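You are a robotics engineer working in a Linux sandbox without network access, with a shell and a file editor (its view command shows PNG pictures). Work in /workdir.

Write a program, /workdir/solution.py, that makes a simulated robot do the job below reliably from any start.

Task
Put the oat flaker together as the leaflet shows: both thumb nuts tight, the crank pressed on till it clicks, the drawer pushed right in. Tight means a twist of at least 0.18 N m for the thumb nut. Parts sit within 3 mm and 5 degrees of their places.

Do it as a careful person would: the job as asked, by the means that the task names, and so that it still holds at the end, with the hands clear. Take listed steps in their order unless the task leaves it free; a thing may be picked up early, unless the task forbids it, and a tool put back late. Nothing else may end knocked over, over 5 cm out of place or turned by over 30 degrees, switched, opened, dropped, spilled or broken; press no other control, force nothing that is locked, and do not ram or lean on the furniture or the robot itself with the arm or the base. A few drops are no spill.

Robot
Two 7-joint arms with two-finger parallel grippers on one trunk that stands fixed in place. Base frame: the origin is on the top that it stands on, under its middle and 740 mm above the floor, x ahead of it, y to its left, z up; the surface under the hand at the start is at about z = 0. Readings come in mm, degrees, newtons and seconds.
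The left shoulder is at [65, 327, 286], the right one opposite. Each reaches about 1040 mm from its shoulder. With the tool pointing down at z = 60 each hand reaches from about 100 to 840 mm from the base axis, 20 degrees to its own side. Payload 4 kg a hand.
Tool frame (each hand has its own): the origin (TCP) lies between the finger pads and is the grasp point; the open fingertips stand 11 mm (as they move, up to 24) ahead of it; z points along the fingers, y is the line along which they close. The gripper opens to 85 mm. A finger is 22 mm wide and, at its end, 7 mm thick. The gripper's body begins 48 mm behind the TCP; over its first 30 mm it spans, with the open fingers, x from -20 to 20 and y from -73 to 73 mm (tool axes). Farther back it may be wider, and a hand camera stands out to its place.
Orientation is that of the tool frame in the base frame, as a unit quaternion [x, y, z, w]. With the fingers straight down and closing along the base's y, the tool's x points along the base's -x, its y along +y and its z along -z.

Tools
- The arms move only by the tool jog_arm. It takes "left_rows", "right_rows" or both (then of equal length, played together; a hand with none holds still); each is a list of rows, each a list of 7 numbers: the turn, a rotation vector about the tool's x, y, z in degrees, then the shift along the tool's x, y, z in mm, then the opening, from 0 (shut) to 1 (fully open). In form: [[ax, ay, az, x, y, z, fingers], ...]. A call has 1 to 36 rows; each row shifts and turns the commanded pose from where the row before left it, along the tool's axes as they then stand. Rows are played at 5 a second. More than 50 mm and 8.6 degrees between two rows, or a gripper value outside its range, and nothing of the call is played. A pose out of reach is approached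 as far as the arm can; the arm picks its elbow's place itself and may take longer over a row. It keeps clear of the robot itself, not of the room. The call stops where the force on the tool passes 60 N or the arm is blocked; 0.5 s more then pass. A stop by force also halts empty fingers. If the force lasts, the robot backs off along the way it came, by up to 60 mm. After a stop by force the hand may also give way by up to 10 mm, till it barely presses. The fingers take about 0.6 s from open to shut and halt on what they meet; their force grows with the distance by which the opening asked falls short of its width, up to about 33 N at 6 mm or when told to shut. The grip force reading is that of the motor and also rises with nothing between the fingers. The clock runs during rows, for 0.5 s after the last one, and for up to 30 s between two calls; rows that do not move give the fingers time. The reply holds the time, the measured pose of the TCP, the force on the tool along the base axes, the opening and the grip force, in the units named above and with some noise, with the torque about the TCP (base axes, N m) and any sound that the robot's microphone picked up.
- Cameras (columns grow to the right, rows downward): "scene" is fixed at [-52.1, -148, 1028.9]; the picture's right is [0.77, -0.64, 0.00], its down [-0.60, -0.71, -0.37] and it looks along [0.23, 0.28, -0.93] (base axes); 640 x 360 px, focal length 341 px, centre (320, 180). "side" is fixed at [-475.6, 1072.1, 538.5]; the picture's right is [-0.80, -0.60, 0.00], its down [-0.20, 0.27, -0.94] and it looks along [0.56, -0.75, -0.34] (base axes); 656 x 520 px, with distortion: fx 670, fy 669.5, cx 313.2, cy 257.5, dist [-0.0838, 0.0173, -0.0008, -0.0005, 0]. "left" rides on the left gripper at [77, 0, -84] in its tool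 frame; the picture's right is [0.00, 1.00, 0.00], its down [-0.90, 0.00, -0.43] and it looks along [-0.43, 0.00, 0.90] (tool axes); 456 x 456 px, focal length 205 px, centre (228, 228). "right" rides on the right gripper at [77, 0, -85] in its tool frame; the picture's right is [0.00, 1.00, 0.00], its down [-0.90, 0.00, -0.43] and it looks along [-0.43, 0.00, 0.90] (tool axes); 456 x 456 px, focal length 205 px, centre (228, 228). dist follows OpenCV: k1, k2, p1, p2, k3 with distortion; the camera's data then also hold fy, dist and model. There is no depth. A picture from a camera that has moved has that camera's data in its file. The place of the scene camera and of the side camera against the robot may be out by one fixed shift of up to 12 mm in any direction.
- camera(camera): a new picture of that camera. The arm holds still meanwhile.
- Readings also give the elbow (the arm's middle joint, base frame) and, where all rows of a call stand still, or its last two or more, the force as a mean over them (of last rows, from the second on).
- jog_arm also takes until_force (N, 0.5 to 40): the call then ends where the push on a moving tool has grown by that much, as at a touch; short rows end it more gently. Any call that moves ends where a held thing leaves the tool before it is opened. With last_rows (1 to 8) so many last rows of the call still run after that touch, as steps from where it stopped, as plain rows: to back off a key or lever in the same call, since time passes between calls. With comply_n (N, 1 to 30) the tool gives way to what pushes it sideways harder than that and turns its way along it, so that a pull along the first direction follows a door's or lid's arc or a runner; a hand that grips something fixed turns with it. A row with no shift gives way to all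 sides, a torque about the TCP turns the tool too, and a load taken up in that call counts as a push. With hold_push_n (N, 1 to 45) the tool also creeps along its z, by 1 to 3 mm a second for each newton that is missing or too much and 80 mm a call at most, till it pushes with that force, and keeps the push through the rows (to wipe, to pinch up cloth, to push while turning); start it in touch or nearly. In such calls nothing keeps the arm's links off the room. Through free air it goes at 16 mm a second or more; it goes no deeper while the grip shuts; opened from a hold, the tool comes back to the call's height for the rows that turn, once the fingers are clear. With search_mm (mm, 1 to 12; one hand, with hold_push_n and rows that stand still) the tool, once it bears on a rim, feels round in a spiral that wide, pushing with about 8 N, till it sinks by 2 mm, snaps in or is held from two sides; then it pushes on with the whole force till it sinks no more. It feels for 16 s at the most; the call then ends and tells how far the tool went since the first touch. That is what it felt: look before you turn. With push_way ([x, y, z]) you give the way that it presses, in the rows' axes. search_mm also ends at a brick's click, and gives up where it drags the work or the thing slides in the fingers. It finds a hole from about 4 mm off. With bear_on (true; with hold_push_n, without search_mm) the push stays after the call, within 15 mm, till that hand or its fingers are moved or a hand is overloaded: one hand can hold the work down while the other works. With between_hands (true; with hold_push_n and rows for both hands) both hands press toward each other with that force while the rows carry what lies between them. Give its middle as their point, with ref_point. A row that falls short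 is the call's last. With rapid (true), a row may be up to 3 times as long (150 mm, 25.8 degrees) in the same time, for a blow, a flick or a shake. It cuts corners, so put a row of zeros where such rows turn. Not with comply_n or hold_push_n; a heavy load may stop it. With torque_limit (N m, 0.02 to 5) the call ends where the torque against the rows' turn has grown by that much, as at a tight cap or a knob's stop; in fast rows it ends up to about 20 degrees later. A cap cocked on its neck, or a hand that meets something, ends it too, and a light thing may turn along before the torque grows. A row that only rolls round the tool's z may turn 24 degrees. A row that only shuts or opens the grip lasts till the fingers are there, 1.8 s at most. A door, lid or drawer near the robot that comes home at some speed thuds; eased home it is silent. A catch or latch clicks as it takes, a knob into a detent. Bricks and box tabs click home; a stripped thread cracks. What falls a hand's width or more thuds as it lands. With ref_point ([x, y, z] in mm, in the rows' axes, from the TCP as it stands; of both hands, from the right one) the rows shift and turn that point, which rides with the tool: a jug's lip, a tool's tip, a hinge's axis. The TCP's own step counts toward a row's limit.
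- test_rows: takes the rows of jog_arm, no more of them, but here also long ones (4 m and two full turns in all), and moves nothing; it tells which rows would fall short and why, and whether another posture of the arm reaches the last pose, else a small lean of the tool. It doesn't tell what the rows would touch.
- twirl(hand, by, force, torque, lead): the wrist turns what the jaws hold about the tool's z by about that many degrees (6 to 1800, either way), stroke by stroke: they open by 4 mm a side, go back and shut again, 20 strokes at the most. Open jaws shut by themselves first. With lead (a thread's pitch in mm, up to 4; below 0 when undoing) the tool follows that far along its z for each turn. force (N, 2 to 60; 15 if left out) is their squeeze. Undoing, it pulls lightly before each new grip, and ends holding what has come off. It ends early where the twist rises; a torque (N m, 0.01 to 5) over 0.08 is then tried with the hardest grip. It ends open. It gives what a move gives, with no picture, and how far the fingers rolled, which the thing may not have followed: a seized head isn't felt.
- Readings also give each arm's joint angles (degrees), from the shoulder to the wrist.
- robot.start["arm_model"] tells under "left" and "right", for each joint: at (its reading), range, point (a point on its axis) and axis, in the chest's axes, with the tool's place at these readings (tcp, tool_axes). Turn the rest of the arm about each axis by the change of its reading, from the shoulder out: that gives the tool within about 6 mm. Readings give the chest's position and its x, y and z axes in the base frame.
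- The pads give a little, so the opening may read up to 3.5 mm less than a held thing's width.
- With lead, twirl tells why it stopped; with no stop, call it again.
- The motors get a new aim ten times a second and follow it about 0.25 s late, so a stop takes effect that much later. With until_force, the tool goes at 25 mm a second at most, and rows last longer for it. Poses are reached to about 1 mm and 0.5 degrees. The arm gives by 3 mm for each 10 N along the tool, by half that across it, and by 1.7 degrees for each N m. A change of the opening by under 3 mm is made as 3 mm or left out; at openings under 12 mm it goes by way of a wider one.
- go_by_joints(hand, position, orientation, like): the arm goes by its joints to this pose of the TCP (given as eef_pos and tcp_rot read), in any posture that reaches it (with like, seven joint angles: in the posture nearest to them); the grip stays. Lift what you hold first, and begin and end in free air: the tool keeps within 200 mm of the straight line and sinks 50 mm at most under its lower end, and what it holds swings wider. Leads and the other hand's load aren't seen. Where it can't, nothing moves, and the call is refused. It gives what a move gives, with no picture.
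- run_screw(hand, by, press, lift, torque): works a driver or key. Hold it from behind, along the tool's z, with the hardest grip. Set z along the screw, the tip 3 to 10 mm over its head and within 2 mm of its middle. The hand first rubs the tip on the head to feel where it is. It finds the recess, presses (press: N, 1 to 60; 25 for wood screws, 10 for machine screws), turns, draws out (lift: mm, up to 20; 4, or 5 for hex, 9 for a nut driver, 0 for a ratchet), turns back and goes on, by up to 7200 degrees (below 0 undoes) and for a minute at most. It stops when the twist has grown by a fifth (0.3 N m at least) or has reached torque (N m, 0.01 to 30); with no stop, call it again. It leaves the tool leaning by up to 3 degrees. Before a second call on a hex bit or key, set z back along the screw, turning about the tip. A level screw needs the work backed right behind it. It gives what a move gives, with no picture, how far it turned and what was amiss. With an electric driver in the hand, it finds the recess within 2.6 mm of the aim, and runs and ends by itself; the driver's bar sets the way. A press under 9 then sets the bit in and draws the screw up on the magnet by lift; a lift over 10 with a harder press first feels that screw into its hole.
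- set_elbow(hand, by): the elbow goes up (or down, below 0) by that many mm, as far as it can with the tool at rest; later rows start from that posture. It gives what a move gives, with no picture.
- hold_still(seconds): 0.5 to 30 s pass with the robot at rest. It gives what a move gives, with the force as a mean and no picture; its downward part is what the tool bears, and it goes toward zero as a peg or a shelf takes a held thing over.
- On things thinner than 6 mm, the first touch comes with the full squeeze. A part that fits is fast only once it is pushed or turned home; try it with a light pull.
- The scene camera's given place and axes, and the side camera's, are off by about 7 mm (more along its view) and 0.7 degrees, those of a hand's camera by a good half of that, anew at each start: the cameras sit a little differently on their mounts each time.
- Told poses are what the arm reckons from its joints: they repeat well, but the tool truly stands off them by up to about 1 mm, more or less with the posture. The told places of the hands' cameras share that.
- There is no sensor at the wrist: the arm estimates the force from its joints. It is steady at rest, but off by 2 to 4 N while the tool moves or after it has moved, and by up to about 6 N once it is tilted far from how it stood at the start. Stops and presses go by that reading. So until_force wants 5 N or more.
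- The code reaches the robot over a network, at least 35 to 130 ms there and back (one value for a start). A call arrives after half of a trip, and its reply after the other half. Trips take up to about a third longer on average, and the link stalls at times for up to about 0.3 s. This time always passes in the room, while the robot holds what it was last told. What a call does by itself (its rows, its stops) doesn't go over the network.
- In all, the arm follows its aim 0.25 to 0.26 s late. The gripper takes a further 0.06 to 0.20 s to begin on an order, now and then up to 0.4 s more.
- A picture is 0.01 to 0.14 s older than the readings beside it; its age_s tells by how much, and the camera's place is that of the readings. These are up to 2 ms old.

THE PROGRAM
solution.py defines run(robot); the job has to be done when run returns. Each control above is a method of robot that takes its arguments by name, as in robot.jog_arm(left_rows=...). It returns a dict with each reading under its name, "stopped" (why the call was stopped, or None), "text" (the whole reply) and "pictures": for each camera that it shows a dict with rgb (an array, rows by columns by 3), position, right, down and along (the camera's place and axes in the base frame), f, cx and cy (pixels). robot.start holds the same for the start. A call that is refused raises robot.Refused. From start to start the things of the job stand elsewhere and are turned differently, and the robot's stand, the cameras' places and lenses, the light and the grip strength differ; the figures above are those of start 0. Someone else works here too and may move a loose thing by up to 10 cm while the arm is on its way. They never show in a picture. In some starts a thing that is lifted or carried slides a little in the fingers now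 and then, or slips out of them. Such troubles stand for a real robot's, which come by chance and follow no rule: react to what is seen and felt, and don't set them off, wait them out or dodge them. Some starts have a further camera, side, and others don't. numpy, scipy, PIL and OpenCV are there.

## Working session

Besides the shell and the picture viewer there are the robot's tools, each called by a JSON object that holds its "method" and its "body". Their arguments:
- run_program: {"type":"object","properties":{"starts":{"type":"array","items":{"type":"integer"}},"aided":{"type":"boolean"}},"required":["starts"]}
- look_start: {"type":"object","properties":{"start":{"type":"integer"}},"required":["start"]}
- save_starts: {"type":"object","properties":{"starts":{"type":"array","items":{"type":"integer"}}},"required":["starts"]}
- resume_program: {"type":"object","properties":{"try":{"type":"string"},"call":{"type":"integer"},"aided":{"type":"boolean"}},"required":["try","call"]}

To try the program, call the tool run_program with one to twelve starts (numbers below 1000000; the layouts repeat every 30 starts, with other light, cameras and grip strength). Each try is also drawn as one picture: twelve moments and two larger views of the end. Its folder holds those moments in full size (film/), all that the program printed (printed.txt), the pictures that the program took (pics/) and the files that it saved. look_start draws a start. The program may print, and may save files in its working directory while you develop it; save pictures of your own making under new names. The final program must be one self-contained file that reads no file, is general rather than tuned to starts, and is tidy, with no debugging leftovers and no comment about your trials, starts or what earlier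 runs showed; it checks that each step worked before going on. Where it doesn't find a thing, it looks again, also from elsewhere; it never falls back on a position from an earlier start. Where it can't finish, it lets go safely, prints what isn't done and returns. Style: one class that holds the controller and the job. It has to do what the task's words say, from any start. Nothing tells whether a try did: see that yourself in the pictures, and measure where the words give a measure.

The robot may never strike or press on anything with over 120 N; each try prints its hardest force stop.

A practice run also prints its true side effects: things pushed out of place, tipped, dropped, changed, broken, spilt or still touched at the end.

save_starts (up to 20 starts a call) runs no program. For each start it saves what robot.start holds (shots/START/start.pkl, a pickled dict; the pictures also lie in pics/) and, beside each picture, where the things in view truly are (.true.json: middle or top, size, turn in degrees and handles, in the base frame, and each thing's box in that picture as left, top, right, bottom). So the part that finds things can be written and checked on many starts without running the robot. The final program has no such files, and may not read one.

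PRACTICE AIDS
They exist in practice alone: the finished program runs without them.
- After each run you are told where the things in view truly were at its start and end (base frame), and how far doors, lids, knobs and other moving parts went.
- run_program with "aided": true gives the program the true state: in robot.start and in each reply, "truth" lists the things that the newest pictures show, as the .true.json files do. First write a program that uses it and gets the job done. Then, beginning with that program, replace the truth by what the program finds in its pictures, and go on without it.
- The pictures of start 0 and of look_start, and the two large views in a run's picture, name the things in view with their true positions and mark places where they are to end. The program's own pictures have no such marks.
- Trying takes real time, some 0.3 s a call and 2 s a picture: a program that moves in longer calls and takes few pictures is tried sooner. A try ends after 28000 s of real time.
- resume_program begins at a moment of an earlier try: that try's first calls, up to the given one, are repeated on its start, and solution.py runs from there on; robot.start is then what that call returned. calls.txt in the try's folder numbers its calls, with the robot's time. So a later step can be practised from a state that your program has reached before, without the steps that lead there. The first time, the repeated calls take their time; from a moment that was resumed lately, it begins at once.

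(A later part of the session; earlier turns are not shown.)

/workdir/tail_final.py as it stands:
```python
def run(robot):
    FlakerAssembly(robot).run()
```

```bash
cd /workdir && ls && wc -l src/*.py solution.py && cat build.sh
```

```text
__pycache__
b1.py
base.py
build.sh
bundle.py
crop.py
dev.py
geofit.py
geofit2.py
meas.py
mont.py
off.py
ov.py
pics
pk.py
rep.py
runs
shots
solution.py
src
start0
state.py
t1.py
t2.py
t3.py
t4.py
t5.py
t6.py
tail_aided.py
tail_common.py
tail_dev.py
tail_final.py
tail_survey.py
tmp
off.py = offline job on saved layouts; t4.py N.. prints plan per seat. Crank is pinched by its handle (plate pinch collides with cover). Regrasp needed: drawer 1,20,22,23,27,28; long roller 27; block 13.
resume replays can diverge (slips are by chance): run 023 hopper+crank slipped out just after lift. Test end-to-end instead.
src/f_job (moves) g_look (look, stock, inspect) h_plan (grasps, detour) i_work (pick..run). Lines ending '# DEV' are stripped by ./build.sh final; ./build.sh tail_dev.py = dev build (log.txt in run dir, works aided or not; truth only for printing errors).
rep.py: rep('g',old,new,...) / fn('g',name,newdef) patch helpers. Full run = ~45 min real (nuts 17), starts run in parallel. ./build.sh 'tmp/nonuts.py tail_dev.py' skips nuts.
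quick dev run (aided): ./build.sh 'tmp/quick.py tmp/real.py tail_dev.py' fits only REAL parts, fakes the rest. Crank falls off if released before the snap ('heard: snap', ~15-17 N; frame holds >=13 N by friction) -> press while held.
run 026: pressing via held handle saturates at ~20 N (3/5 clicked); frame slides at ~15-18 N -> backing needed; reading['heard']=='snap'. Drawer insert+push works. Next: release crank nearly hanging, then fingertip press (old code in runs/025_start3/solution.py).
   213 src/a_geo.py
   288 src/b_parts.py
   200 src/c_vis.py
   141 src/d_find.py
   281 src/f_job.py
   256 src/g_look.py
    96 src/h_plan.py
   306 src/i_work.py
  1868 solution.py
  3649 total
#!/bin/bash
# ./build.sh final | ./build.sh <tail files>
cd /workdir
if [ "$1" = final ]; then cat src/[a-i]_*.py tail_final.py | grep -v '# DEV$' > solution.py
else cat src/[a-i]_*.py tail_common.py $1 > solution.py; fi
python -m py_compile solution.py
```

{"method": "run_program", "body": {"starts": [8,21,11,25,1,20,2,3], "aided": true}}

```text
start 8: the program ran to its end; ended at 352 s after 217 calls; force stops 0; side effects: none; picture: runs/027_start8/film.png
truly, at the start (base frame, mm): oat flaker frame middle [326.0, 68.0, 78.0], turned -81.0 degrees; short roller middle [363.0, 379.0, 28.0], turned -1.0 degrees; long roller middle [303.0, 367.0, 28.0], turned -1.0 degrees; bearing block middle [254.0, 259.0, 23.0], turned -91.0 degrees; bearing block middle [234.0, -52.0, 15.0], turned 104.0 degrees; roller cover middle [242.0, 372.0, 21.0], turned -91.0 degrees; oat hopper middle [444.0, -456.0, 39.0], turned -165.0 degrees; oat drawer middle [248.0, -305.0, 31.0], turned 169.0 degrees; thumb nut middle [264.0, -196.0, 17.0], turned -101.0 degrees; thumb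 nut middle [323.0, -207.0, 17.0], turned -101.0 degrees; flaker crank middle [347.0, -327.0, 19.0], turned -106.0 degrees; hopper board middle [309.0, -281.0, 9.0], turned -101.0 degrees; oat flaker leaflet middle [546.0, 217.0, 133.0], turned -90.0 degrees
truly, at the end (base frame, mm): oat flaker frame middle [325.0, 71.0, 78.0], turned -82.0 degrees; short roller middle [364.0, 379.0, 28.0], turned -1.0 degrees; long roller middle [328.0, 58.0, 100.0], turned 8.0 degrees; bearing block middle [254.0, 259.0, 23.0], turned -91.0 degrees; bearing block middle [351.0, 32.0, 119.0], turned 98.0 degrees; roller cover middle [242.0, 372.0, 21.0], turned -91.0 degrees; oat hopper middle [444.0, -456.0, 39.0], turned -165.0 degrees; oat drawer middle [248.0, -305.0, 31.0], turned 169.0 degrees; thumb nut middle [264.0, -196.0, 17.0], turned -101.0 degrees; thumb nut middle [323.0, -207.0, 17.0], turned -101.0 degrees; flaker crank middle [337.0, -12.0, 21.0], turned 97.0 degrees; oat flaker leaflet middle [546.0, 217.0, 133.0], turned -90.0 degrees; hopper board middle [309.0, -281.0, 9.0], turned -101.0 degrees; roller board middle [303.0, 336.0, 16.0], turned -91.0 degrees
truly, parts that move: arepa press lid turns from 0 (shut) to 110 (open) degrees: 110 at the start, 110 to 110 on the way, 110 at the end
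[175s v27] PROBE [([93.6, -7.7, 17.8], 106)]
[202s v27] Setback with the crank: the crank did not click
[303s v36] PROBE [([82.0, -20.2, 22.2], 56)]
[322s v36] Setback with the crank: the crank did not click
real 903 cpu 27

start 21: the program ran to its end; ended at 243 s after 166 calls; force stops 0; side effects: none; picture: runs/027_start21/film.png
truly, at the start (base frame, mm): oat flaker frame middle [265.0, 190.0, 78.0], turned -75.0 degrees; short roller middle [293.0, 476.0, 28.0], turned 7.0 degrees; long roller middle [235.0, 455.0, 28.0], turned 7.0 degrees; bearing block middle [202.0, 341.0, 23.0], turned -83.0 degrees; bearing block middle [369.0, 526.0, 15.0], turned 175.0 degrees; roller cover middle [174.0, 452.0, 21.0], turned -83.0 degrees; oat hopper middle [242.0, 18.0, 39.0], turned -92.0 degrees; oat drawer middle [217.0, -268.0, 31.0], turned -176.0 degrees; thumb nut middle [205.0, -158.0, 17.0], turned -86.0 degrees; thumb nut middle [265.0, -154.0, 17.0], turned -86.0 degrees; flaker crank middle [318.0, -264.0, 19.0], turned -92.0 degrees; oat flaker leaflet middle [536.0, 376.0, 133.0], turned -84.0 degrees; hopper board middle [270.0, -229.0, 9.0], turned -86.0 degrees; roller board middle [240.0, 424.0, 16.0], turned -83.0 degrees
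truly, at the end (base frame, mm): oat flaker frame middle [265.0, 190.0, 78.0], turned -75.0 degrees; short roller middle [295.0, 476.0, 28.0], turned 7.0 degrees; long roller middle [270.0, 179.0, 100.0], turned 15.0 degrees; bearing block middle [202.0, 341.0, 23.0], turned -83.0 degrees; bearing block middle [295.0, 156.0, 119.0], turned 105.0 degrees; roller cover middle [174.0, 452.0, 21.0], turned -83.0 degrees; oat hopper middle [242.0, 18.0, 39.0], turned -92.0 degrees; oat drawer middle [217.0, -268.0, 31.0], turned -176.0 degrees; thumb nut middle [205.0, -158.0, 17.0], turned -86.0 degrees; thumb nut middle [265.0, -154.0, 17.0], turned -86.0 degrees; flaker crank middle [272.0, 79.0, 12.0], turned 98.0 degrees; oat flaker leaflet middle [536.0, 376.0, 133.0], turned -84.0 degrees; hopper board middle [270.0, -229.0, 9.0], turned -86.0 degrees; roller board middle [240.0, 424.0, 16.0], turned -83.0 degrees
[165s v27] PROBE [([109.7, -40.5, 12.7], 103)]
[191s v27] Setback with the crank: the crank did not click
[222s v31] Setback with the crank: there is no way to take hold of the crank
real 626 cpu 21

start 11: the program ran to its end; ended at 274 s after 174 calls; force stops 0; side effects: none; picture: runs/027_start11/film.png
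truly, at the start (base frame, mm): oat flaker frame middle [260.0, 183.0, 78.0], turned -84.0 degrees; short roller middle [331.0, 469.0, 28.0], turned -2.0 degrees; long roller middle [270.0, 457.0, 28.0], turned -2.0 degrees; bearing block middle [220.0, 350.0, 23.0], turned -92.0 degrees; bearing block middle [370.0, 294.0, 15.0], turned -89.0 degrees; roller cover middle [209.0, 463.0, 21.0], turned -92.0 degrees; oat hopper middle [285.0, 24.0, 39.0], turned -147.0 degrees; oat drawer middle [207.0, -272.0, 31.0], turned -178.0 degrees; thumb nut middle [199.0, -162.0, 17.0], turned -88.0 degrees; thumb nut middle [259.0, -160.0, 17.0], turned -88.0 degrees; flaker crank middle [308.0, -272.0, 19.0], turned -94.0 degrees; oat flaker leaflet middle [541.0, 320.0, 133.0], turned -89.0 degrees; roller board middle [270.0, 426.0, 16.0], turned -92.0 degrees; hopper board middle [261.0, -235.0, 9.0], turned -88.0 degrees
truly, at the end (base frame, mm): oat flaker frame middle [260.0, 184.0, 78.0], turned -84.0 degrees; short roller middle [331.0, 469.0, 28.0], turned -2.0 degrees; long roller middle [262.0, 172.0, 100.0], turned 6.0 degrees; bearing block middle [220.0, 350.0, 23.0], turned -92.0 degrees; bearing block middle [284.0, 144.0, 119.0], turned -84.0 degrees; roller cover middle [209.0, 463.0, 21.0], turned -92.0 degrees; oat hopper middle [285.0, 24.0, 39.0], turned -147.0 degrees; oat drawer middle [207.0, -272.0, 31.0], turned -178.0 degrees; thumb nut middle [199.0, -162.0, 17.0], turned -88.0 degrees; thumb nut middle [259.0, -160.0, 17.0], turned -88.0 degrees; flaker crank middle [261.0, 82.0, 18.0], turned 8.0 degrees; roller board middle [270.0, 426.0, 16.0], turned -92.0 degrees; oat flaker leaflet middle [541.0, 320.0, 133.0], turned -89.0 degrees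; hopper board middle [261.0, -235.0, 9.0], turned -88.0 degrees
[185s v27] PROBE [([101.0, -30.1, 18.3], 90)]
[208s v27] Setback with the crank: the crank did not click
[245s v31] Setback with the crank: there is no way to take hold of the crank
real 678 cpu 30

start 25: the program ran to its end; ended at 212 s after 137 calls; force stops 0; side effects: none; picture: runs/027_start25/film.png
truly, at the start (base frame, mm): oat flaker frame middle [305.0, 201.0, 78.0], turned -79.0 degrees; short roller middle [311.0, 459.0, 28.0], turned 1.0 degrees; long roller middle [251.0, 443.0, 28.0], turned 1.0 degrees; bearing block middle [375.0, 452.0, 15.0], turned 22.0 degrees; bearing block middle [335.0, 347.0, 23.0], turned 109.0 degrees; roller cover middle [190.0, 446.0, 21.0], turned -89.0 degrees; oat hopper middle [242.0, 11.0, 39.0], turned -104.0 degrees; oat drawer middle [191.0, -261.0, 31.0], turned -176.0 degrees; thumb nut middle [178.0, -152.0, 17.0], turned -86.0 degrees; thumb nut middle [238.0, -148.0, 17.0], turned -86.0 degrees; flaker crank middle [292.0, -257.0, 19.0], turned -92.0 degrees; oat flaker leaflet middle [535.0, 284.0, 133.0], turned -91.0 degrees; roller board middle [252.0, 413.0, 16.0], turned -89.0 degrees
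truly, at the end (base frame, mm): oat flaker frame middle [305.0, 201.0, 78.0], turned -79.0 degrees; short roller middle [312.0, 459.0, 28.0], turned 1.0 degrees; long roller middle [309.0, 189.0, 100.0], turned 11.0 degrees; bearing block middle [375.0, 452.0, 15.0], turned 22.0 degrees; bearing block middle [333.0, 164.0, 119.0], turned 101.0 degrees; roller cover middle [190.0, 446.0, 21.0], turned -89.0 degrees; oat hopper middle [242.0, 11.0, 39.0], turned -104.0 degrees; oat drawer middle [191.0, -261.0, 31.0], turned -176.0 degrees; thumb nut middle [178.0, -152.0, 17.0], turned -86.0 degrees; thumb nut middle [238.0, -148.0, 17.0], turned -86.0 degrees; flaker crank middle [324.0, 110.0, 70.0], turned 11.0 degrees; roller board middle [253.0, 413.0, 16.0], turned -89.0 degrees
[167s v26] PROBE [([95.8, -17.8, 67.1], 96)]
[202s v30] The oat flaker is assembled.
real 547 cpu 7

start 1: the program ran to its end; ended at 282 s after 174 calls; force stops 0; side effects: none; picture: runs/027_start1/film.png
truly, at the start (base frame, mm): oat flaker frame middle [263.0, 30.0, 78.0], turned -101.0 degrees; short roller middle [291.0, 328.0, 28.0], turned -6.0 degrees; long roller middle [230.0, 320.0, 28.0], turned -6.0 degrees; bearing block middle [173.0, 217.0, 23.0], turned -96.0 degrees; bearing block middle [378.0, 171.0, 15.0], turned -149.0 degrees; roller cover middle [170.0, 331.0, 21.0], turned -96.0 degrees; oat hopper middle [217.0, -121.0, 39.0], turned -94.0 degrees; oat drawer middle [169.0, -414.0, 31.0], turned 175.0 degrees; thumb nut middle [174.0, -304.0, 17.0], turned -95.0 degrees; thumb nut middle [234.0, -310.0, 17.0], turned -95.0 degrees; flaker crank middle [270.0, -426.0, 19.0], turned -100.0 degrees; oat flaker leaflet middle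 [526.0, 158.0, 133.0], turned -92.0 degrees; roller board middle [228.0, 290.0, 16.0], turned -96.0 degrees; hopper board middle [227.0, -384.0, 9.0], turned -95.0 degrees
truly, at the end (base frame, mm): oat flaker frame middle [263.0, 30.0, 78.0], turned -101.0 degrees; short roller middle [292.0, 328.0, 28.0], turned -6.0 degrees; long roller middle [262.0, 17.0, 100.0], turned -11.0 degrees; bearing block middle [173.0, 217.0, 23.0], turned -96.0 degrees; bearing block middle [274.0, -14.0, 119.0], turned -101.0 degrees; roller cover middle [170.0, 331.0, 21.0], turned -96.0 degrees; oat hopper middle [217.0, -121.0, 39.0], turned -94.0 degrees; oat drawer middle [169.0, -414.0, 31.0], turned 175.0 degrees; thumb nut middle [174.0, -304.0, 17.0], turned -95.0 degrees; thumb nut middle [234.0, -310.0, 17.0], turned -95.0 degrees; flaker crank middle [258.0, -61.0, 19.0], turned 66.0 degrees; arepa press middle [344.0, 819.0, 180.0], turned -91.0 degrees; oat flaker leaflet middle [526.0, 158.0, 133.0], turned -92.0 degrees; roller board middle [228.0, 290.0, 16.0], turned -96.0 degrees; hopper board middle [227.0, -384.0, 9.0], turned -95.0 degrees
truly, parts that move: arepa press lid turns from 0 (shut) to 110 (open) degrees: 110 at the start, 110 to 110 on the way, 110 at the end
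[172s v27] PROBE [([89.9, -7.3, 19.0], 106)]
[199s v27] Setback with the crank: the crank did not click
[255s v33] Setback with the crank: the right hand met something
real 713 cpu 23

start 20: the program ran to its end; ended at 223 s after 145 calls; force stops 0; side effects: none; picture: runs/027_start20/film.png
truly, at the start (base frame, mm): oat flaker frame middle [247.0, 284.0, 78.0], turned -73.0 degrees; short roller middle [276.0, 566.0, 28.0], turned 5.0 degrees; long roller middle [218.0, 546.0, 28.0], turned 5.0 degrees; bearing block middle [106.0, 482.0, 15.0], turned -171.0 degrees; bearing block middle [315.0, 458.0, 23.0], turned 32.0 degrees; roller cover middle [156.0, 545.0, 21.0], turned -85.0 degrees; oat hopper middle [7.0, -123.0, 39.0], turned -157.0 degrees; oat drawer middle [205.0, -173.0, 31.0], turned -175.0 degrees; thumb nut middle [190.0, -64.0, 17.0], turned -85.0 degrees; thumb nut middle [250.0, -59.0, 17.0], turned -85.0 degrees; flaker crank middle [305.0, -168.0, 19.0], turned -91.0 degrees; arepa press middle [255.0, 1066.0, 180.0], turned -85.0 degrees; dish cloth middle [18.0, 1017.0, 162.0], its own corners [[-65.0, 1079.0, 161.0], [-64.0, 1076.0, 163.0], [87.0, 1089.0, 162.0], [86.0, 1090.0, 161.0]], 52% lying open; arepa press lid middle [424.0, 1080.0, 330.0], turned to 110.0 degrees (shut 0.0, open 110.0); roller board middle [221.0, 516.0, 16.0], turned -85.0 degrees; hopper board middle [256.0, -134.0, 9.0], turned -85.0 degrees
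truly, at the end (base frame, mm): oat flaker frame middle [247.0, 285.0, 78.0], turned -73.0 degrees; short roller middle [277.0, 566.0, 28.0], turned 5.0 degrees; long roller middle [252.0, 273.0, 100.0], turned 17.0 degrees; bearing block middle [106.0, 482.0, 15.0], turned -171.0 degrees; bearing block middle [278.0, 251.0, 119.0], turned 107.0 degrees; roller cover middle [156.0, 545.0, 21.0], turned -85.0 degrees; oat hopper middle [7.0, -123.0, 39.0], turned -157.0 degrees; oat drawer middle [205.0, -173.0, 31.0], turned -175.0 degrees; thumb nut middle [190.0, -64.0, 17.0], turned -85.0 degrees; thumb nut middle [250.0, -59.0, 17.0], turned -85.0 degrees; flaker crank middle [275.0, 196.0, 70.0], turned 17.0 degrees; oat flaker leaflet middle [483.0, 468.0, 133.0], turned -76.0 degrees; roller board middle [221.0, 516.0, 16.0], turned -85.0 degrees
truly, parts that move: arepa press lid turns from 0 (shut) to 110 (open) degrees: 110 at the start, 110 to 110 on the way, 110 at the end
[175s v26] PROBE [([96.2, -18.6, 67.2], 96)]
[214s v30] The oat flaker is assembled.
real 563 cpu 8

start 2: the program ran to its end; ended at 234 s after 155 calls; force stops 0; side effects: none; picture: runs/027_start2/film.png
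truly, at the start (base frame, mm): oat flaker frame middle [320.0, 114.0, 78.0], turned -102.0 degrees; short roller middle [348.0, 404.0, 28.0], turned 3.0 degrees; long roller middle [288.0, 387.0, 28.0], turned 3.0 degrees; bearing block middle [247.0, 276.0, 23.0], turned -87.0 degrees; bearing block middle [400.0, 304.0, 19.0], turned -110.0 degrees; roller cover middle [227.0, 389.0, 21.0], turned -87.0 degrees; oat hopper middle [416.0, -75.0, 39.0], turned 46.0 degrees; oat drawer middle [244.0, -340.0, 31.0], turned -174.0 degrees; thumb nut middle [227.0, -231.0, 17.0], turned -84.0 degrees; thumb nut middle [287.0, -225.0, 17.0], turned -84.0 degrees; flaker crank middle [344.0, -332.0, 19.0], turned -89.0 degrees; oat flaker leaflet middle [556.0, 245.0, 133.0], turned -89.0 degrees; roller board middle [291.0, 357.0, 16.0], turned -87.0 degrees; hopper board middle [295.0, -299.0, 9.0], turned -84.0 degrees
truly, at the end (base frame, mm): oat flaker frame middle [320.0, 114.0, 78.0], turned -102.0 degrees; short roller middle [349.0, 404.0, 28.0], turned 3.0 degrees; long roller middle [319.0, 101.0, 100.0], turned -12.0 degrees; bearing block middle [247.0, 276.0, 23.0], turned -87.0 degrees; bearing block middle [330.0, 68.0, 119.0], turned -102.0 degrees; roller cover middle [227.0, 389.0, 21.0], turned -87.0 degrees; oat hopper middle [416.0, -75.0, 39.0], turned 46.0 degrees; oat drawer middle [244.0, -340.0, 31.0], turned -174.0 degrees; thumb nut middle [227.0, -231.0, 17.0], turned -84.0 degrees; thumb nut middle [287.0, -225.0, 17.0], turned -84.0 degrees; flaker crank middle [302.0, 22.0, 70.0], turned -12.0 degrees; dish cloth middle [126.0, 864.0, 162.0], its own corners [[47.0, 931.0, 161.0], [48.0, 927.0, 163.0], [199.0, 932.0, 162.0], [198.0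, 933.0, 161.0]], 52% lying open; arepa press middle [366.0, 900.0, 180.0], turned -88.0 degrees; arepa press lid middle [536.0, 905.0, 330.0], turned to 110.0 degrees (shut 0.0, open 110.0)
truly, parts that move: arepa press lid turns from 0 (shut) to 110 (open) degrees: 110 at the start, 110 to 110 on the way, 110 at the end
[180s v27] PROBE [([95.0, -18.0, 68.4], 95)]
[214s v31] The oat flaker is assembled.
real 590 cpu 8

start 3: the program ran to its end; ended at 252 s after 130 calls; force stops 0; side effects: none; picture: runs/027_start3/film.png
truly, at the start (base frame, mm): oat flaker frame middle [300.0, 95.0, 78.0], turned -78.0 degrees; short roller middle [339.0, 383.0, 28.0], turned 0.0 degrees; long roller middle [279.0, 368.0, 28.0], turned 0.0 degrees; bearing block middle [233.0, 259.0, 23.0], turned -90.0 degrees; bearing block middle [454.0, 150.0, 15.0], turned -173.0 degrees; roller cover middle [218.0, 372.0, 21.0], turned -90.0 degrees; oat hopper middle [407.0, -40.0, 39.0], turned 121.0 degrees; oat drawer middle [269.0, -362.0, 31.0], turned -177.0 degrees; thumb nut middle [258.0, -253.0, 17.0], turned -87.0 degrees; thumb nut middle [318.0, -250.0, 17.0], turned -87.0 degrees; flaker crank middle [370.0, -360.0, 19.0], turned -92.0 degrees; oat flaker leaflet middle [587.0, 282.0, 133.0], turned -89.0 degrees; hopper board middle [322.0, -325.0, 9.0], turned -87.0 degrees; roller board middle [280.0, 338.0, 16.0], turned -90.0 degrees
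truly, at the end (base frame, mm): oat flaker frame middle [300.0, 95.0, 78.0], turned -78.0 degrees; short roller middle [340.0, 383.0, 28.0], turned 0.0 degrees; long roller middle [304.0, 81.0, 100.0], turned 12.0 degrees; bearing block middle [233.0, 259.0, 23.0], turned -90.0 degrees; bearing block middle [328.0, 58.0, 119.0], turned 101.0 degrees; roller cover middle [218.0, 372.0, 21.0], turned -90.0 degrees; oat hopper middle [407.0, -40.0, 39.0], turned 121.0 degrees; oat drawer middle [269.0, -362.0, 31.0], turned -177.0 degrees; thumb nut middle [258.0, -253.0, 17.0], turned -87.0 degrees; thumb nut middle [318.0, -250.0, 17.0], turned -87.0 degrees; flaker crank middle [370.0, -360.0, 19.0], turned -92.0 degrees; hopper board middle [322.0, -325.0, 9.0], turned -87.0 degrees
[121s v22] Setback with the crank: there is no way to take hold of the crank
[199s v26] Setback with the crank: there is no way to take hold of the crank
real 594 cpu 86
```

```bash
cd /workdir && cat src/i_work.py src/h_plan.py
```

```text
    # ------------------------------------------------------------ picking and placing

    def pick(self, name, option):
        hand, grasp = option.hand, option.grasp
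        arm, thing = self.use(hand), self.things[name]
        self.failed_grasps.append((hand, grasp.tool))
        self.open_wide(hand)
        rise = 35 + np.ptp(corners(thing.kind, thing.pose)[:, 2]) / 2
        self.travel(hand, shifted(grasp.tool, (rise + 40) * Z))
        views = [self.snap(hand)]
        self.feel_to(hand, shifted(grasp.tool, rise * Z))
        views.append(self.snap(hand))
        planned = thing.pose
        self.see_lying(name, views)
        if thing.kind in ("nut", "hopper"):
            thing.pose = thing.pose @ spin(Z, rotvec((inv(thing.pose) @ planned)[:3, :3])[2])
        tool = thing.pose @ grasp.relative
        arm.opening = grasp.opening
        self.follow(hand, between(arm.aim, shifted(tool, rise * Z), 5, 3) + [shifted(tool, rise * Z)] * 2)
        self.feel_to(hand, tool)
        self.set_fingers(hand, 0)
        print("picked", name, hand, "lean", grasp.lean, "width", self.width(hand), self.joints(hand))  # DEV
        if abs(self.width(hand) + 1 - grasp.width) > 3.5:
            self.set_fingers(hand, grasp.opening)
            raise Trouble(f"the fingers missed the {name}")
        self.failed_grasps.pop()
        arm.held = Rec(name=name, grip=inv(self.tool(hand)) @ thing.pose, width=self.width(hand), lay=thing.pose)
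        arm.held.grip[1, 3] = inv(grasp.relative)[1, 3]
        points = place(thing.pose, SHAPES[thing.kind].points)
        lift = next((h for h in range(16, 64, 6) if self.room(points + h * Z, (name,)) > 4), 64)
        self.glide(hand, shifted(arm.aim, lift * Z), 6)

    def feel_to(self, hand, goal, step=5.0):
        """Moves slowly along a way that ought to be free."""
        stopped = self.glide(hand, goal, step, until_force=10)
        if stopped and apart(self.tool(hand), goal)[0] > 3:
            raise Trouble(f"the {hand} hand met something")

    def release(self, hand, spare=7):
        arm = self.arms[hand]
        width, arm.held = arm.held.width, None
        self.set_fingers(hand, width + spare)
        self.glide(hand, shifted(arm.aim, 45 * Z), 10)

    def set_down(self, hand, goal):
        """Lays the held part on the table."""
        arm = self.arms[hand]
        self.travel(hand, shifted(goal @ inv(arm.held.grip), 25 * Z))
        self.see_held(hand, self.snap(hand))
        tool = goal @ inv(arm.held.grip)
        self.feel_to(hand, shifted(tool, 12 * Z))
        self.glide(hand, shifted(tool, -2 * Z), 2, until_force=6)
        self.release(hand, 12)

    def put_away(self, hand):
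        """Lays the held part down on a bare place, the same way up as it lay before."""
        held = self.arms[hand].held
        lie, options = Rec(pose=pose(R=held.lay[:3, :3])), [(20.0, held.lay)]
        for spot, yaw in itertools.product(self.free_spots(held.name), range(0, 360, 30)):
            goal = resting(KINDS[held.name], lie, spot, yaw)
            tool = goal @ inv(held.grip)
            plan = self.posture(hand, tool)
            if plan and self.hand_room([tool], held.width + 12, (held.name,)) > -2:
                options.append((plan.cost + abs(plan.joints - self.joints(hand)).max() / 40, goal))
        self.set_down(hand, min(options, key=lambda option: option[0])[1])

    def line_up(self, hand, seat, variant):
        """Holds the part just off its seat and corrects its place by sight; returns the seated tool pose."""
        arm = self.arms[hand]

        def hover(distance, rise=0):
            return shifted(self.in_frame(variant) @ inv(arm.held.grip), rise * Z - (seat.depth + distance) * self.way(seat))

        rise = 15 * seat.way[1]
        if apart(arm.aim, hover(15))[0] > 12 or apart(arm.aim, hover(15))[1] > 8:
            self.travel(hand, hover(15, rise))
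        for look in range(5):
            view = self.snap(hand)
            slid = self.see_held(hand, view)
            if not self.see_frame([view]):
                self.find_frame_again(hand)
                self.travel(hand, hover(15, rise))
                continue
            self.feel_to(hand, hover(6))
            if look and not slid:
                break
        return hover(-seat.depth)

    def left_to_go(self, hand, tool, way):
        return (tool - self.tool(hand))[:3, 3] @ way

    def insert(self, hand, seat, variant):
        """Brings the held part into its seat, looking again after each miss."""
        arm = self.arms[hand]
        for aside in (0, 0, 1.2, -1.2):
            tool = self.line_up(hand, seat, variant)
            way = self.way(seat)
            tool = shifted(tool, aside * unit(np.cross(way, tool[:3, 1] if seat.way[2] or seat.way[0] else Z)))
            beyond = -seat.short if seat.kind in ("long roller", "drawer") else 3
            enough = seat.short + min(3.5, 0.5 * (seat.depth - seat.short))
            self.glide(hand, shifted(tool, -self.left_to_go(hand, tool, way) * way), 3)
            stopped = self.glide(hand, shifted(tool, beyond * way), 2.5, until_force=7)
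            print("  insert left", round(self.left_to_go(hand, tool, way), 1), "off", gap(tool, self.tool(hand))[:3], self.force(hand), bool(stopped))  # DEV
            if self.left_to_go(hand, tool, way) > enough and seat.feel:
                self.follow(hand, [arm.aim] * 3, hold_push_n=7, search_mm=seat.feel, push_way=(way @ arm.aim[:3, :3]).tolist())
                print("  search:", self.reading["stopped"], gap(tool, self.tool(hand)), self.force(hand))  # DEV
            if self.left_to_go(hand, tool, way) < enough:
                return
            self.glide(hand, shifted(arm.aim, (self.left_to_go(hand, tool, way) - seat.depth - 8) * way), 4)
        raise Trouble(f"the {seat.name} does not go in")

    def bring(self, seat):
        """Takes a part to its seat, setting it down to grip it anew where that is needed."""
        for _ in range(4):
            option = self.plan_fitting(seat)
            detour = self.plan_detour(seat) if option is None or option.cost > 6 else None
            print("== plan", seat.name, [o and (o.hand, round(float(o.cost), 1), o.grasp.lean) for o in (option, detour)], self.reading["clock"])  # DEV
            if detour and (option is None or detour.cost + 2 < option.cost):
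                self.pick(seat.name, detour)
                self.set_down(detour.hand, detour.goal)
            elif option:
                variant = inv(self.things["frame"].pose) @ option.goal
                self.pick(seat.name, option)
                self.clicked = False
                self.insert(option.hand, seat, variant)
                if seat.kind == "crank":
                    self.press_crank(seat)
                else:
                    self.release(option.hand)
                return self.fitted.append(seat.name)
            else:
                break
        raise Trouble(f"there is no way to take hold of the {seat.name}")

    # ------------------------------------------------------------ driving parts home

    def screw_down(self, seat, short):
        """Turns a nut that sits on its stud until it is tight, and tries it once more."""
        def grip(yaw, above):
            height = seat.pose[2, 3] + above + 4.5 + fingertip(27)
            return pose(np.r_[self.things[seat.name].pose[:2, 3], height], turn(Z, yaw) @ POINTING_DOWN)

        plans = [(self.posture(hand, grip(yaw, 0)), hand, yaw) for hand in HANDS for yaw in range(0, 360, 30)]
        plans = [(plan.cost + (hand != self.hand) + abs(plan.joints[6]) / 200, hand, yaw) for plan, hand, yaw in plans if plan]
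        if not plans:
            raise Trouble(f"the {seat.name} is out of reach")
        _, hand, yaw = min(plans)
        arm = self.use(hand)
        self.travel(hand, grip(yaw, 45))
        short = self.inspect(seat, short)
        rolled, tight = 0.0, False
        for _ in range(12):
            arm.opening = 40
            self.feel_to(hand, grip(heading(-arm.aim[:3, 0]), max(short - PITCH * rolled / 360, 0)))
            stopped = self.call("twirl", hand=hand, by=720, lead=PITCH, torque=NUT_TORQUE)
            arm.aim, arm.opening = self.tool(hand), self.width(hand)
            rolled += self.reading["fingers rolled"]
            print("  twirl", stopped, rolled, self.joints(hand))  # DEV
            if stopped and "torque asked for" not in stopped:
                raise Trouble(stopped)
            if stopped and tight and self.reading["fingers rolled"] < 20:
                return self.feel_to(hand, shifted(arm.aim, 40 * Z))
            tight = bool(stopped)
        raise Trouble(f"the {seat.name} does not get tight")

    def plan_push(self, hand, point, way, run=0.0):
        """The cost and the pose in which the edge of the shut fingertips ends a level push at a point."""
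        aside = np.cross(Z, way)
        options = [(np.inf, None)]
        for lean, swing, facing in itertools.product((15, 25, 35, 45, 55, 65), (0, -20, 20, -40, 40), (1, -1)):
            R = turn(way, swing) @ turn(aside, -lean) @ np.c_[facing * way, -facing * aside, -Z]
            T = pose(point - R @ (11 * facing, 0, fingertip(0)), R)
            plans = [self.posture(hand, shifted(T, by)) for by in (8 * way, -(run + 15) * way, 90 * Z - (run + 15) * way)]
            if all(plans) and self.hand_room([shifted(T, -d * way) for d in (9, 25, run + 15)], 0, ("drawer",) * (run > 0)) > 5:
                options.append((max(plan.cost for plan in plans[:2]) + ((lean - 45) / 25) ** 2 + (swing / 25) ** 2, T))
        return min(options, key=lambda option: option[0])

    def ready_to_push(self, hand, T, back):
        """Brings the shut fingers to a place some way back from where the push ends."""
        if T is None:
            raise Trouble(f"the {hand} hand has no room to push")
        self.set_fingers(hand, 0)
        self.travel(hand, shifted(T, back))

    def move_both(self, goals):
        """Commands poses that the hands are to strain toward rather than reach."""
        stopped = self.call("jog_arm", **{hand + "_rows": self.rows(hand, [goal] * 3) for hand, goal in goals.items()})
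        for hand, goal in goals.items():
            self.arms[hand].aim = self.tool(hand) if stopped else goal
        return stopped

    def press_crank(self, seat):
        """Lets go of the slipped-on crank and presses its hub till it clicks, while the left hand backs the frame."""
        arm, way = self.arms["right"], self.way(seat)
        ways, touch = {"left": -way, "right": way}, {}
        backing = self.plan_push("left", place(self.things["frame"].pose, (-57, -SLOT_Y, AXLE_HEIGHT)), -way)[1]
        if backing is not None:
            self.ready_to_push("left", backing, 12 * way)
            self.feel_to("left", shifted(backing, 2 * way), 3)
            self.glide("left", shifted(backing, -2 * way), 1, until_force=5)
            touch["left"] = self.arms["left"].aim
        touch["right"] = thumbing(arm.aim @ arm.held.grip, arm.aim)
        clear = shifted(touch["right"], -10 * way)
        arm.held, arm.opening = None, 34
        rows = self.rows("right", [arm.aim])
        arm.opening = FULL_OPENING
        self.call("jog_arm", right_rows=rows + self.rows("right", [clear] * 2))
        arm.aim = clear
        self.probe()  # DEV
        idle = {hand: Rec(force=self.force(hand), tool=self.tool(hand)) for hand in HANDS}
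        depth = {"left": 0.0, "right": -6.0}
        while not self.clicked and depth["right"] < 32 and (idle["right"].force - self.force("right")) @ way < 48:
            depth["right"] += 2
            if self.left_to_go("left", idle["left"].tool, -way) > 0.3:
                depth["left"] += 2
            if self.move_both({hand: shifted(touch[hand], depth[hand] * ways[hand]) for hand in touch}):
                break
            print("  press", np.array([[depth[h], (idle[h].force - self.force(h)) @ ways[h], -self.left_to_go(h, touch[h], ways[h])] for h in touch]).ravel())  # DEV
            if self.left_to_go("right", touch["right"], way) < -10:
                break
        for share in (0.7, 0.35, 0):
            self.move_both({hand: shifted(touch[hand], (share * (depth[hand] + 12) - 12) * ways[hand]) for hand in touch})
        if not self.clicked:
            raise Trouble("the crank did not click")

    def push_drawer(self, seat, short):
        """Pushes the drawer in by its knob until it meets the back wall."""
        way, knob = self.way(seat), place(self.in_frame(seat.pose), (0, -67.2, 27.5))
        options = {hand: self.plan_push(hand, knob, way, max(short, 1)) for hand in HANDS}
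        hand = min(HANDS, key=lambda hand: options[hand][0] + (hand != self.hand))
        home = options[hand][1]
        arm = self.use(hand)
        self.ready_to_push(hand, home, -(short + 12) * way)
        stopped = self.glide(hand, shifted(home, -5 * way), 4, until_force=12)
        print("  drawer", stopped, self.left_to_go(hand, home, way), self.force(hand))  # DEV
        stopped = self.glide(hand, shifted(home, 3 * way), 1, until_force=6)
        print("  drawer", stopped, self.left_to_go(hand, home, way), self.force(hand))  # DEV
        self.glide(hand, shifted(arm.aim, -15 * way), 5)

    # ------------------------------------------------------------ the job

    def clear_hands(self):
        """Lays down whatever is held and lifts the empty hands off the work."""
        self.call("hold_still", seconds=1.5)
        for hand, arm in self.arms.items():
            self.check_grip(hand)
            if arm.held:
                self.put_away(hand)
            if not arm.parked and arm.aim[2, 3] < 240:
                self.glide(hand, shifted(arm.aim, 60 * Z), 10, until_force=15)

    def fit_part(self, seat):
        """One go at getting a part home."""
        if seat.name not in self.fitted:
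            self.bring(seat)
        drive = {"nut": self.screw_down, "drawer": self.push_drawer}.get(seat.kind)
        if drive:
            drive(seat, self.inspect(seat, seat.short))
        if self.inspect(seat) > TOLERANCE:
            if not drive:
                self.fitted.remove(seat.name)
            raise Trouble(f"the {seat.name} is not fully home")

    def complete(self, seat):
        """Gets a part home, taking stock and going at it again after each setback."""
        self.failed_grasps = []
        for self.setbacks in range(8):
            try:
                if self.setbacks:
                    self.clear_hands()
                if seat.name not in self.fitted and (self.setbacks or seat.name not in self.things):
                    self.seek(seat)
                return self.fit_part(seat)
            except Trouble as trouble:
                print(f"Setback with the {seat.name}: {trouble}")
        raise Trouble(f"the {seat.name} could not be fitted")

    def prepare(self):
        for round_number in range(3):
            try:
                return self.get_bearings(round_number)
            except Trouble as trouble:
                print(f"Looking again: {trouble}")
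        raise Trouble("the frame could not be found")

    def withdraw(self):
        """Leaves both hands empty and clear of the work, as far as that can be done."""
        for step in (self.clear_hands, self.clear_hands, lambda: self.park(self.hand), lambda: self.park(self.other(self.hand))):
            try:
                step()
            except Trouble as trouble:
                print(f"While withdrawing: {trouble}")

    def run(self):
        to_do = list(SEATS)
        try:
            self.prepare()
            while to_do:
                self.complete(to_do[0])
                del to_do[0]
            print("The oat flaker is assembled.")
        except Trouble as trouble:
            print(f"Stopped because {trouble}. Not done: {', '.join(seat.name for seat in to_do)}.")
        self.withdraw()


    # ------------------------------------------------------------ choosing a grasp

    def in_frame(self, T):
        return self.things["frame"].pose @ T

    def way(self, seat):
        return self.things["frame"].pose[:3, :3] @ seat.way

    def plan(self, name, goals, approach, most_lean, hands=HANDS):
        """The best hand and grasp for bringing a part to one of the goals (pose, cost), or None.

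        approach holds the shifts from a goal that the hand passes on its way in.
        """
        thing = self.things[name]
        pairs = []
        for grasp in grasps(thing.kind, thing.pose):
            grasp.relative = inv(thing.pose) @ grasp.tool
            for goal, cost in goals:
                tool = goal @ grasp.relative
                lean = angle_between(tool[:3, 2], -Z)
                if lean <= most_lean:
                    pairs.append((cost + grasp.cost + (lean / 30) ** 2, grasp, goal, tool))
        known, best = {}, None

        def effort(hand, T):
            key = hand, (T[:3] * (9, 9, 9, 0.2)).round().astype(int).tobytes()
            if key not in known:
                known[key] = self.posture(hand, T)
            return known[key]

        for base_cost, grasp, goal, tool in sorted(pairs, key=lambda pair: pair[0]):
            if best and base_cost > best.cost:
                break
            for hand in hands:
                stops = grasp.tool, shifted(grasp.tool, 110 * Z), shifted(tool, approach[0]), shifted(tool, approach[-1])
                if not all(effort(hand, T) for T in stops):
                    continue
                take, put = effort(hand, stops[0]), effort(hand, stops[2])
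                across = max(0, -self.arms[hand].side * grasp.tool[1, 3]) / 120
                cost = base_cost + take.cost + put.cost + across + abs(take.joints - put.joints).max() / 150
                cost += sum(3.0 for h, T in self.failed_grasps if h == hand and max(apart(T, grasp.tool)) < 12)
                if best and cost > best.cost:
                    continue
                if grasp.opening is None:
                    grasp.opening = self.approach_opening(name, grasp)
                if thing.kind == "crank" and len(hands) == 1 and self.hand_room([thumbing(goal, tool)], FULL_OPENING, (name,)) < 4:
                    continue
                if grasp.opening and self.hand_room([shifted(tool, by) for by in approach], grasp.width + 5, (name,)) > 0.8:
                    best = Rec(cost=cost, hand=hand, grasp=grasp, goal=goal)
        return best

    def approach_opening(self, name, grasp):
        """The widest useful opening with which the hand gets down to a grasp, or 0."""
        if self.hand_room([grasp.tool], grasp.width, (name,)) > 0.8:
            for spare in (22, 15, 9):
                opening = min(grasp.width + spare, FULL_OPENING)
                if self.hand_room([shifted(grasp.tool, d * Z) for d in (0, 15, 35)], opening) > 1.5:
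                    return opening
        return 0

    def plan_fitting(self, seat):
        goals = [(self.in_frame(seat.pose @ S), cost) for S, cost in variants(seat.kind)]
        approach = [-d * self.way(seat) for d in np.linspace(seat.short, seat.depth + 20, 4)]
        return self.plan(seat.name, goals, approach, seat.lean, seat.hands)

    def free_spots(self, name):
        """Bare places on the table, between the known things, where a part can be set down."""
        def distance(points, spot):
            return -cv2.pointPolygonTest(cv2.convexHull(points[:, :2].astype(np.float32)), tuple(spot[:2]), True)

        outlines = [corners(t.kind, t.pose) for t in self.others(name)]
        table = np.vstack([c[c[:, 2] < 10] for c in outlines] + [arm.shoulder for arm in self.arms.values()])
        size = radius(KINDS[name])
        spots, scores = grid(range(200, 520, 20), range(-460, 461, 20), [0]), []
        for spot in spots:
            spare = min(distance(c, spot) - min(c[:, 2].max(), 120) / 4 for c in outlines) - size
            usable = spare > 10 and distance(table, spot) < -size / 2
            scores.append(min(spare, 70) / 30 - np.linalg.norm(spot - (340, 0, 0)) / 100 if usable else -np.inf)
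        return peaks(spots, np.array(scores), 3, 90)

    def plan_detour(self, seat):
        """The best way to set a part down so that it can be taken again more handily, or None."""
        thing = self.things[seat.name]
        lies = RESTS[thing.kind]
        now = max(lies, key=lambda lie: lie.pose[2, :3] @ thing.pose[2, :3])
        lie = next(lie for lie in lies if lie.rank == max(now.rank - 1, 0))
        start, goals = thing.pose, []
        for spot, yaw in itertools.product(self.free_spots(seat.name), range(0, 360, 30)):
            thing.pose = resting(thing.kind, lie, spot, yaw)
            if yaw < lie.period or lie.period > 1:
                onward = Rec(cost=0) if lie.rank else self.plan_fitting(seat)
            if onward:
                goals.append((thing.pose, onward.cost))
        thing.pose = start
        return self.plan(seat.name, goals, [d * Z for d in (0, 15, 50)], 61)
```

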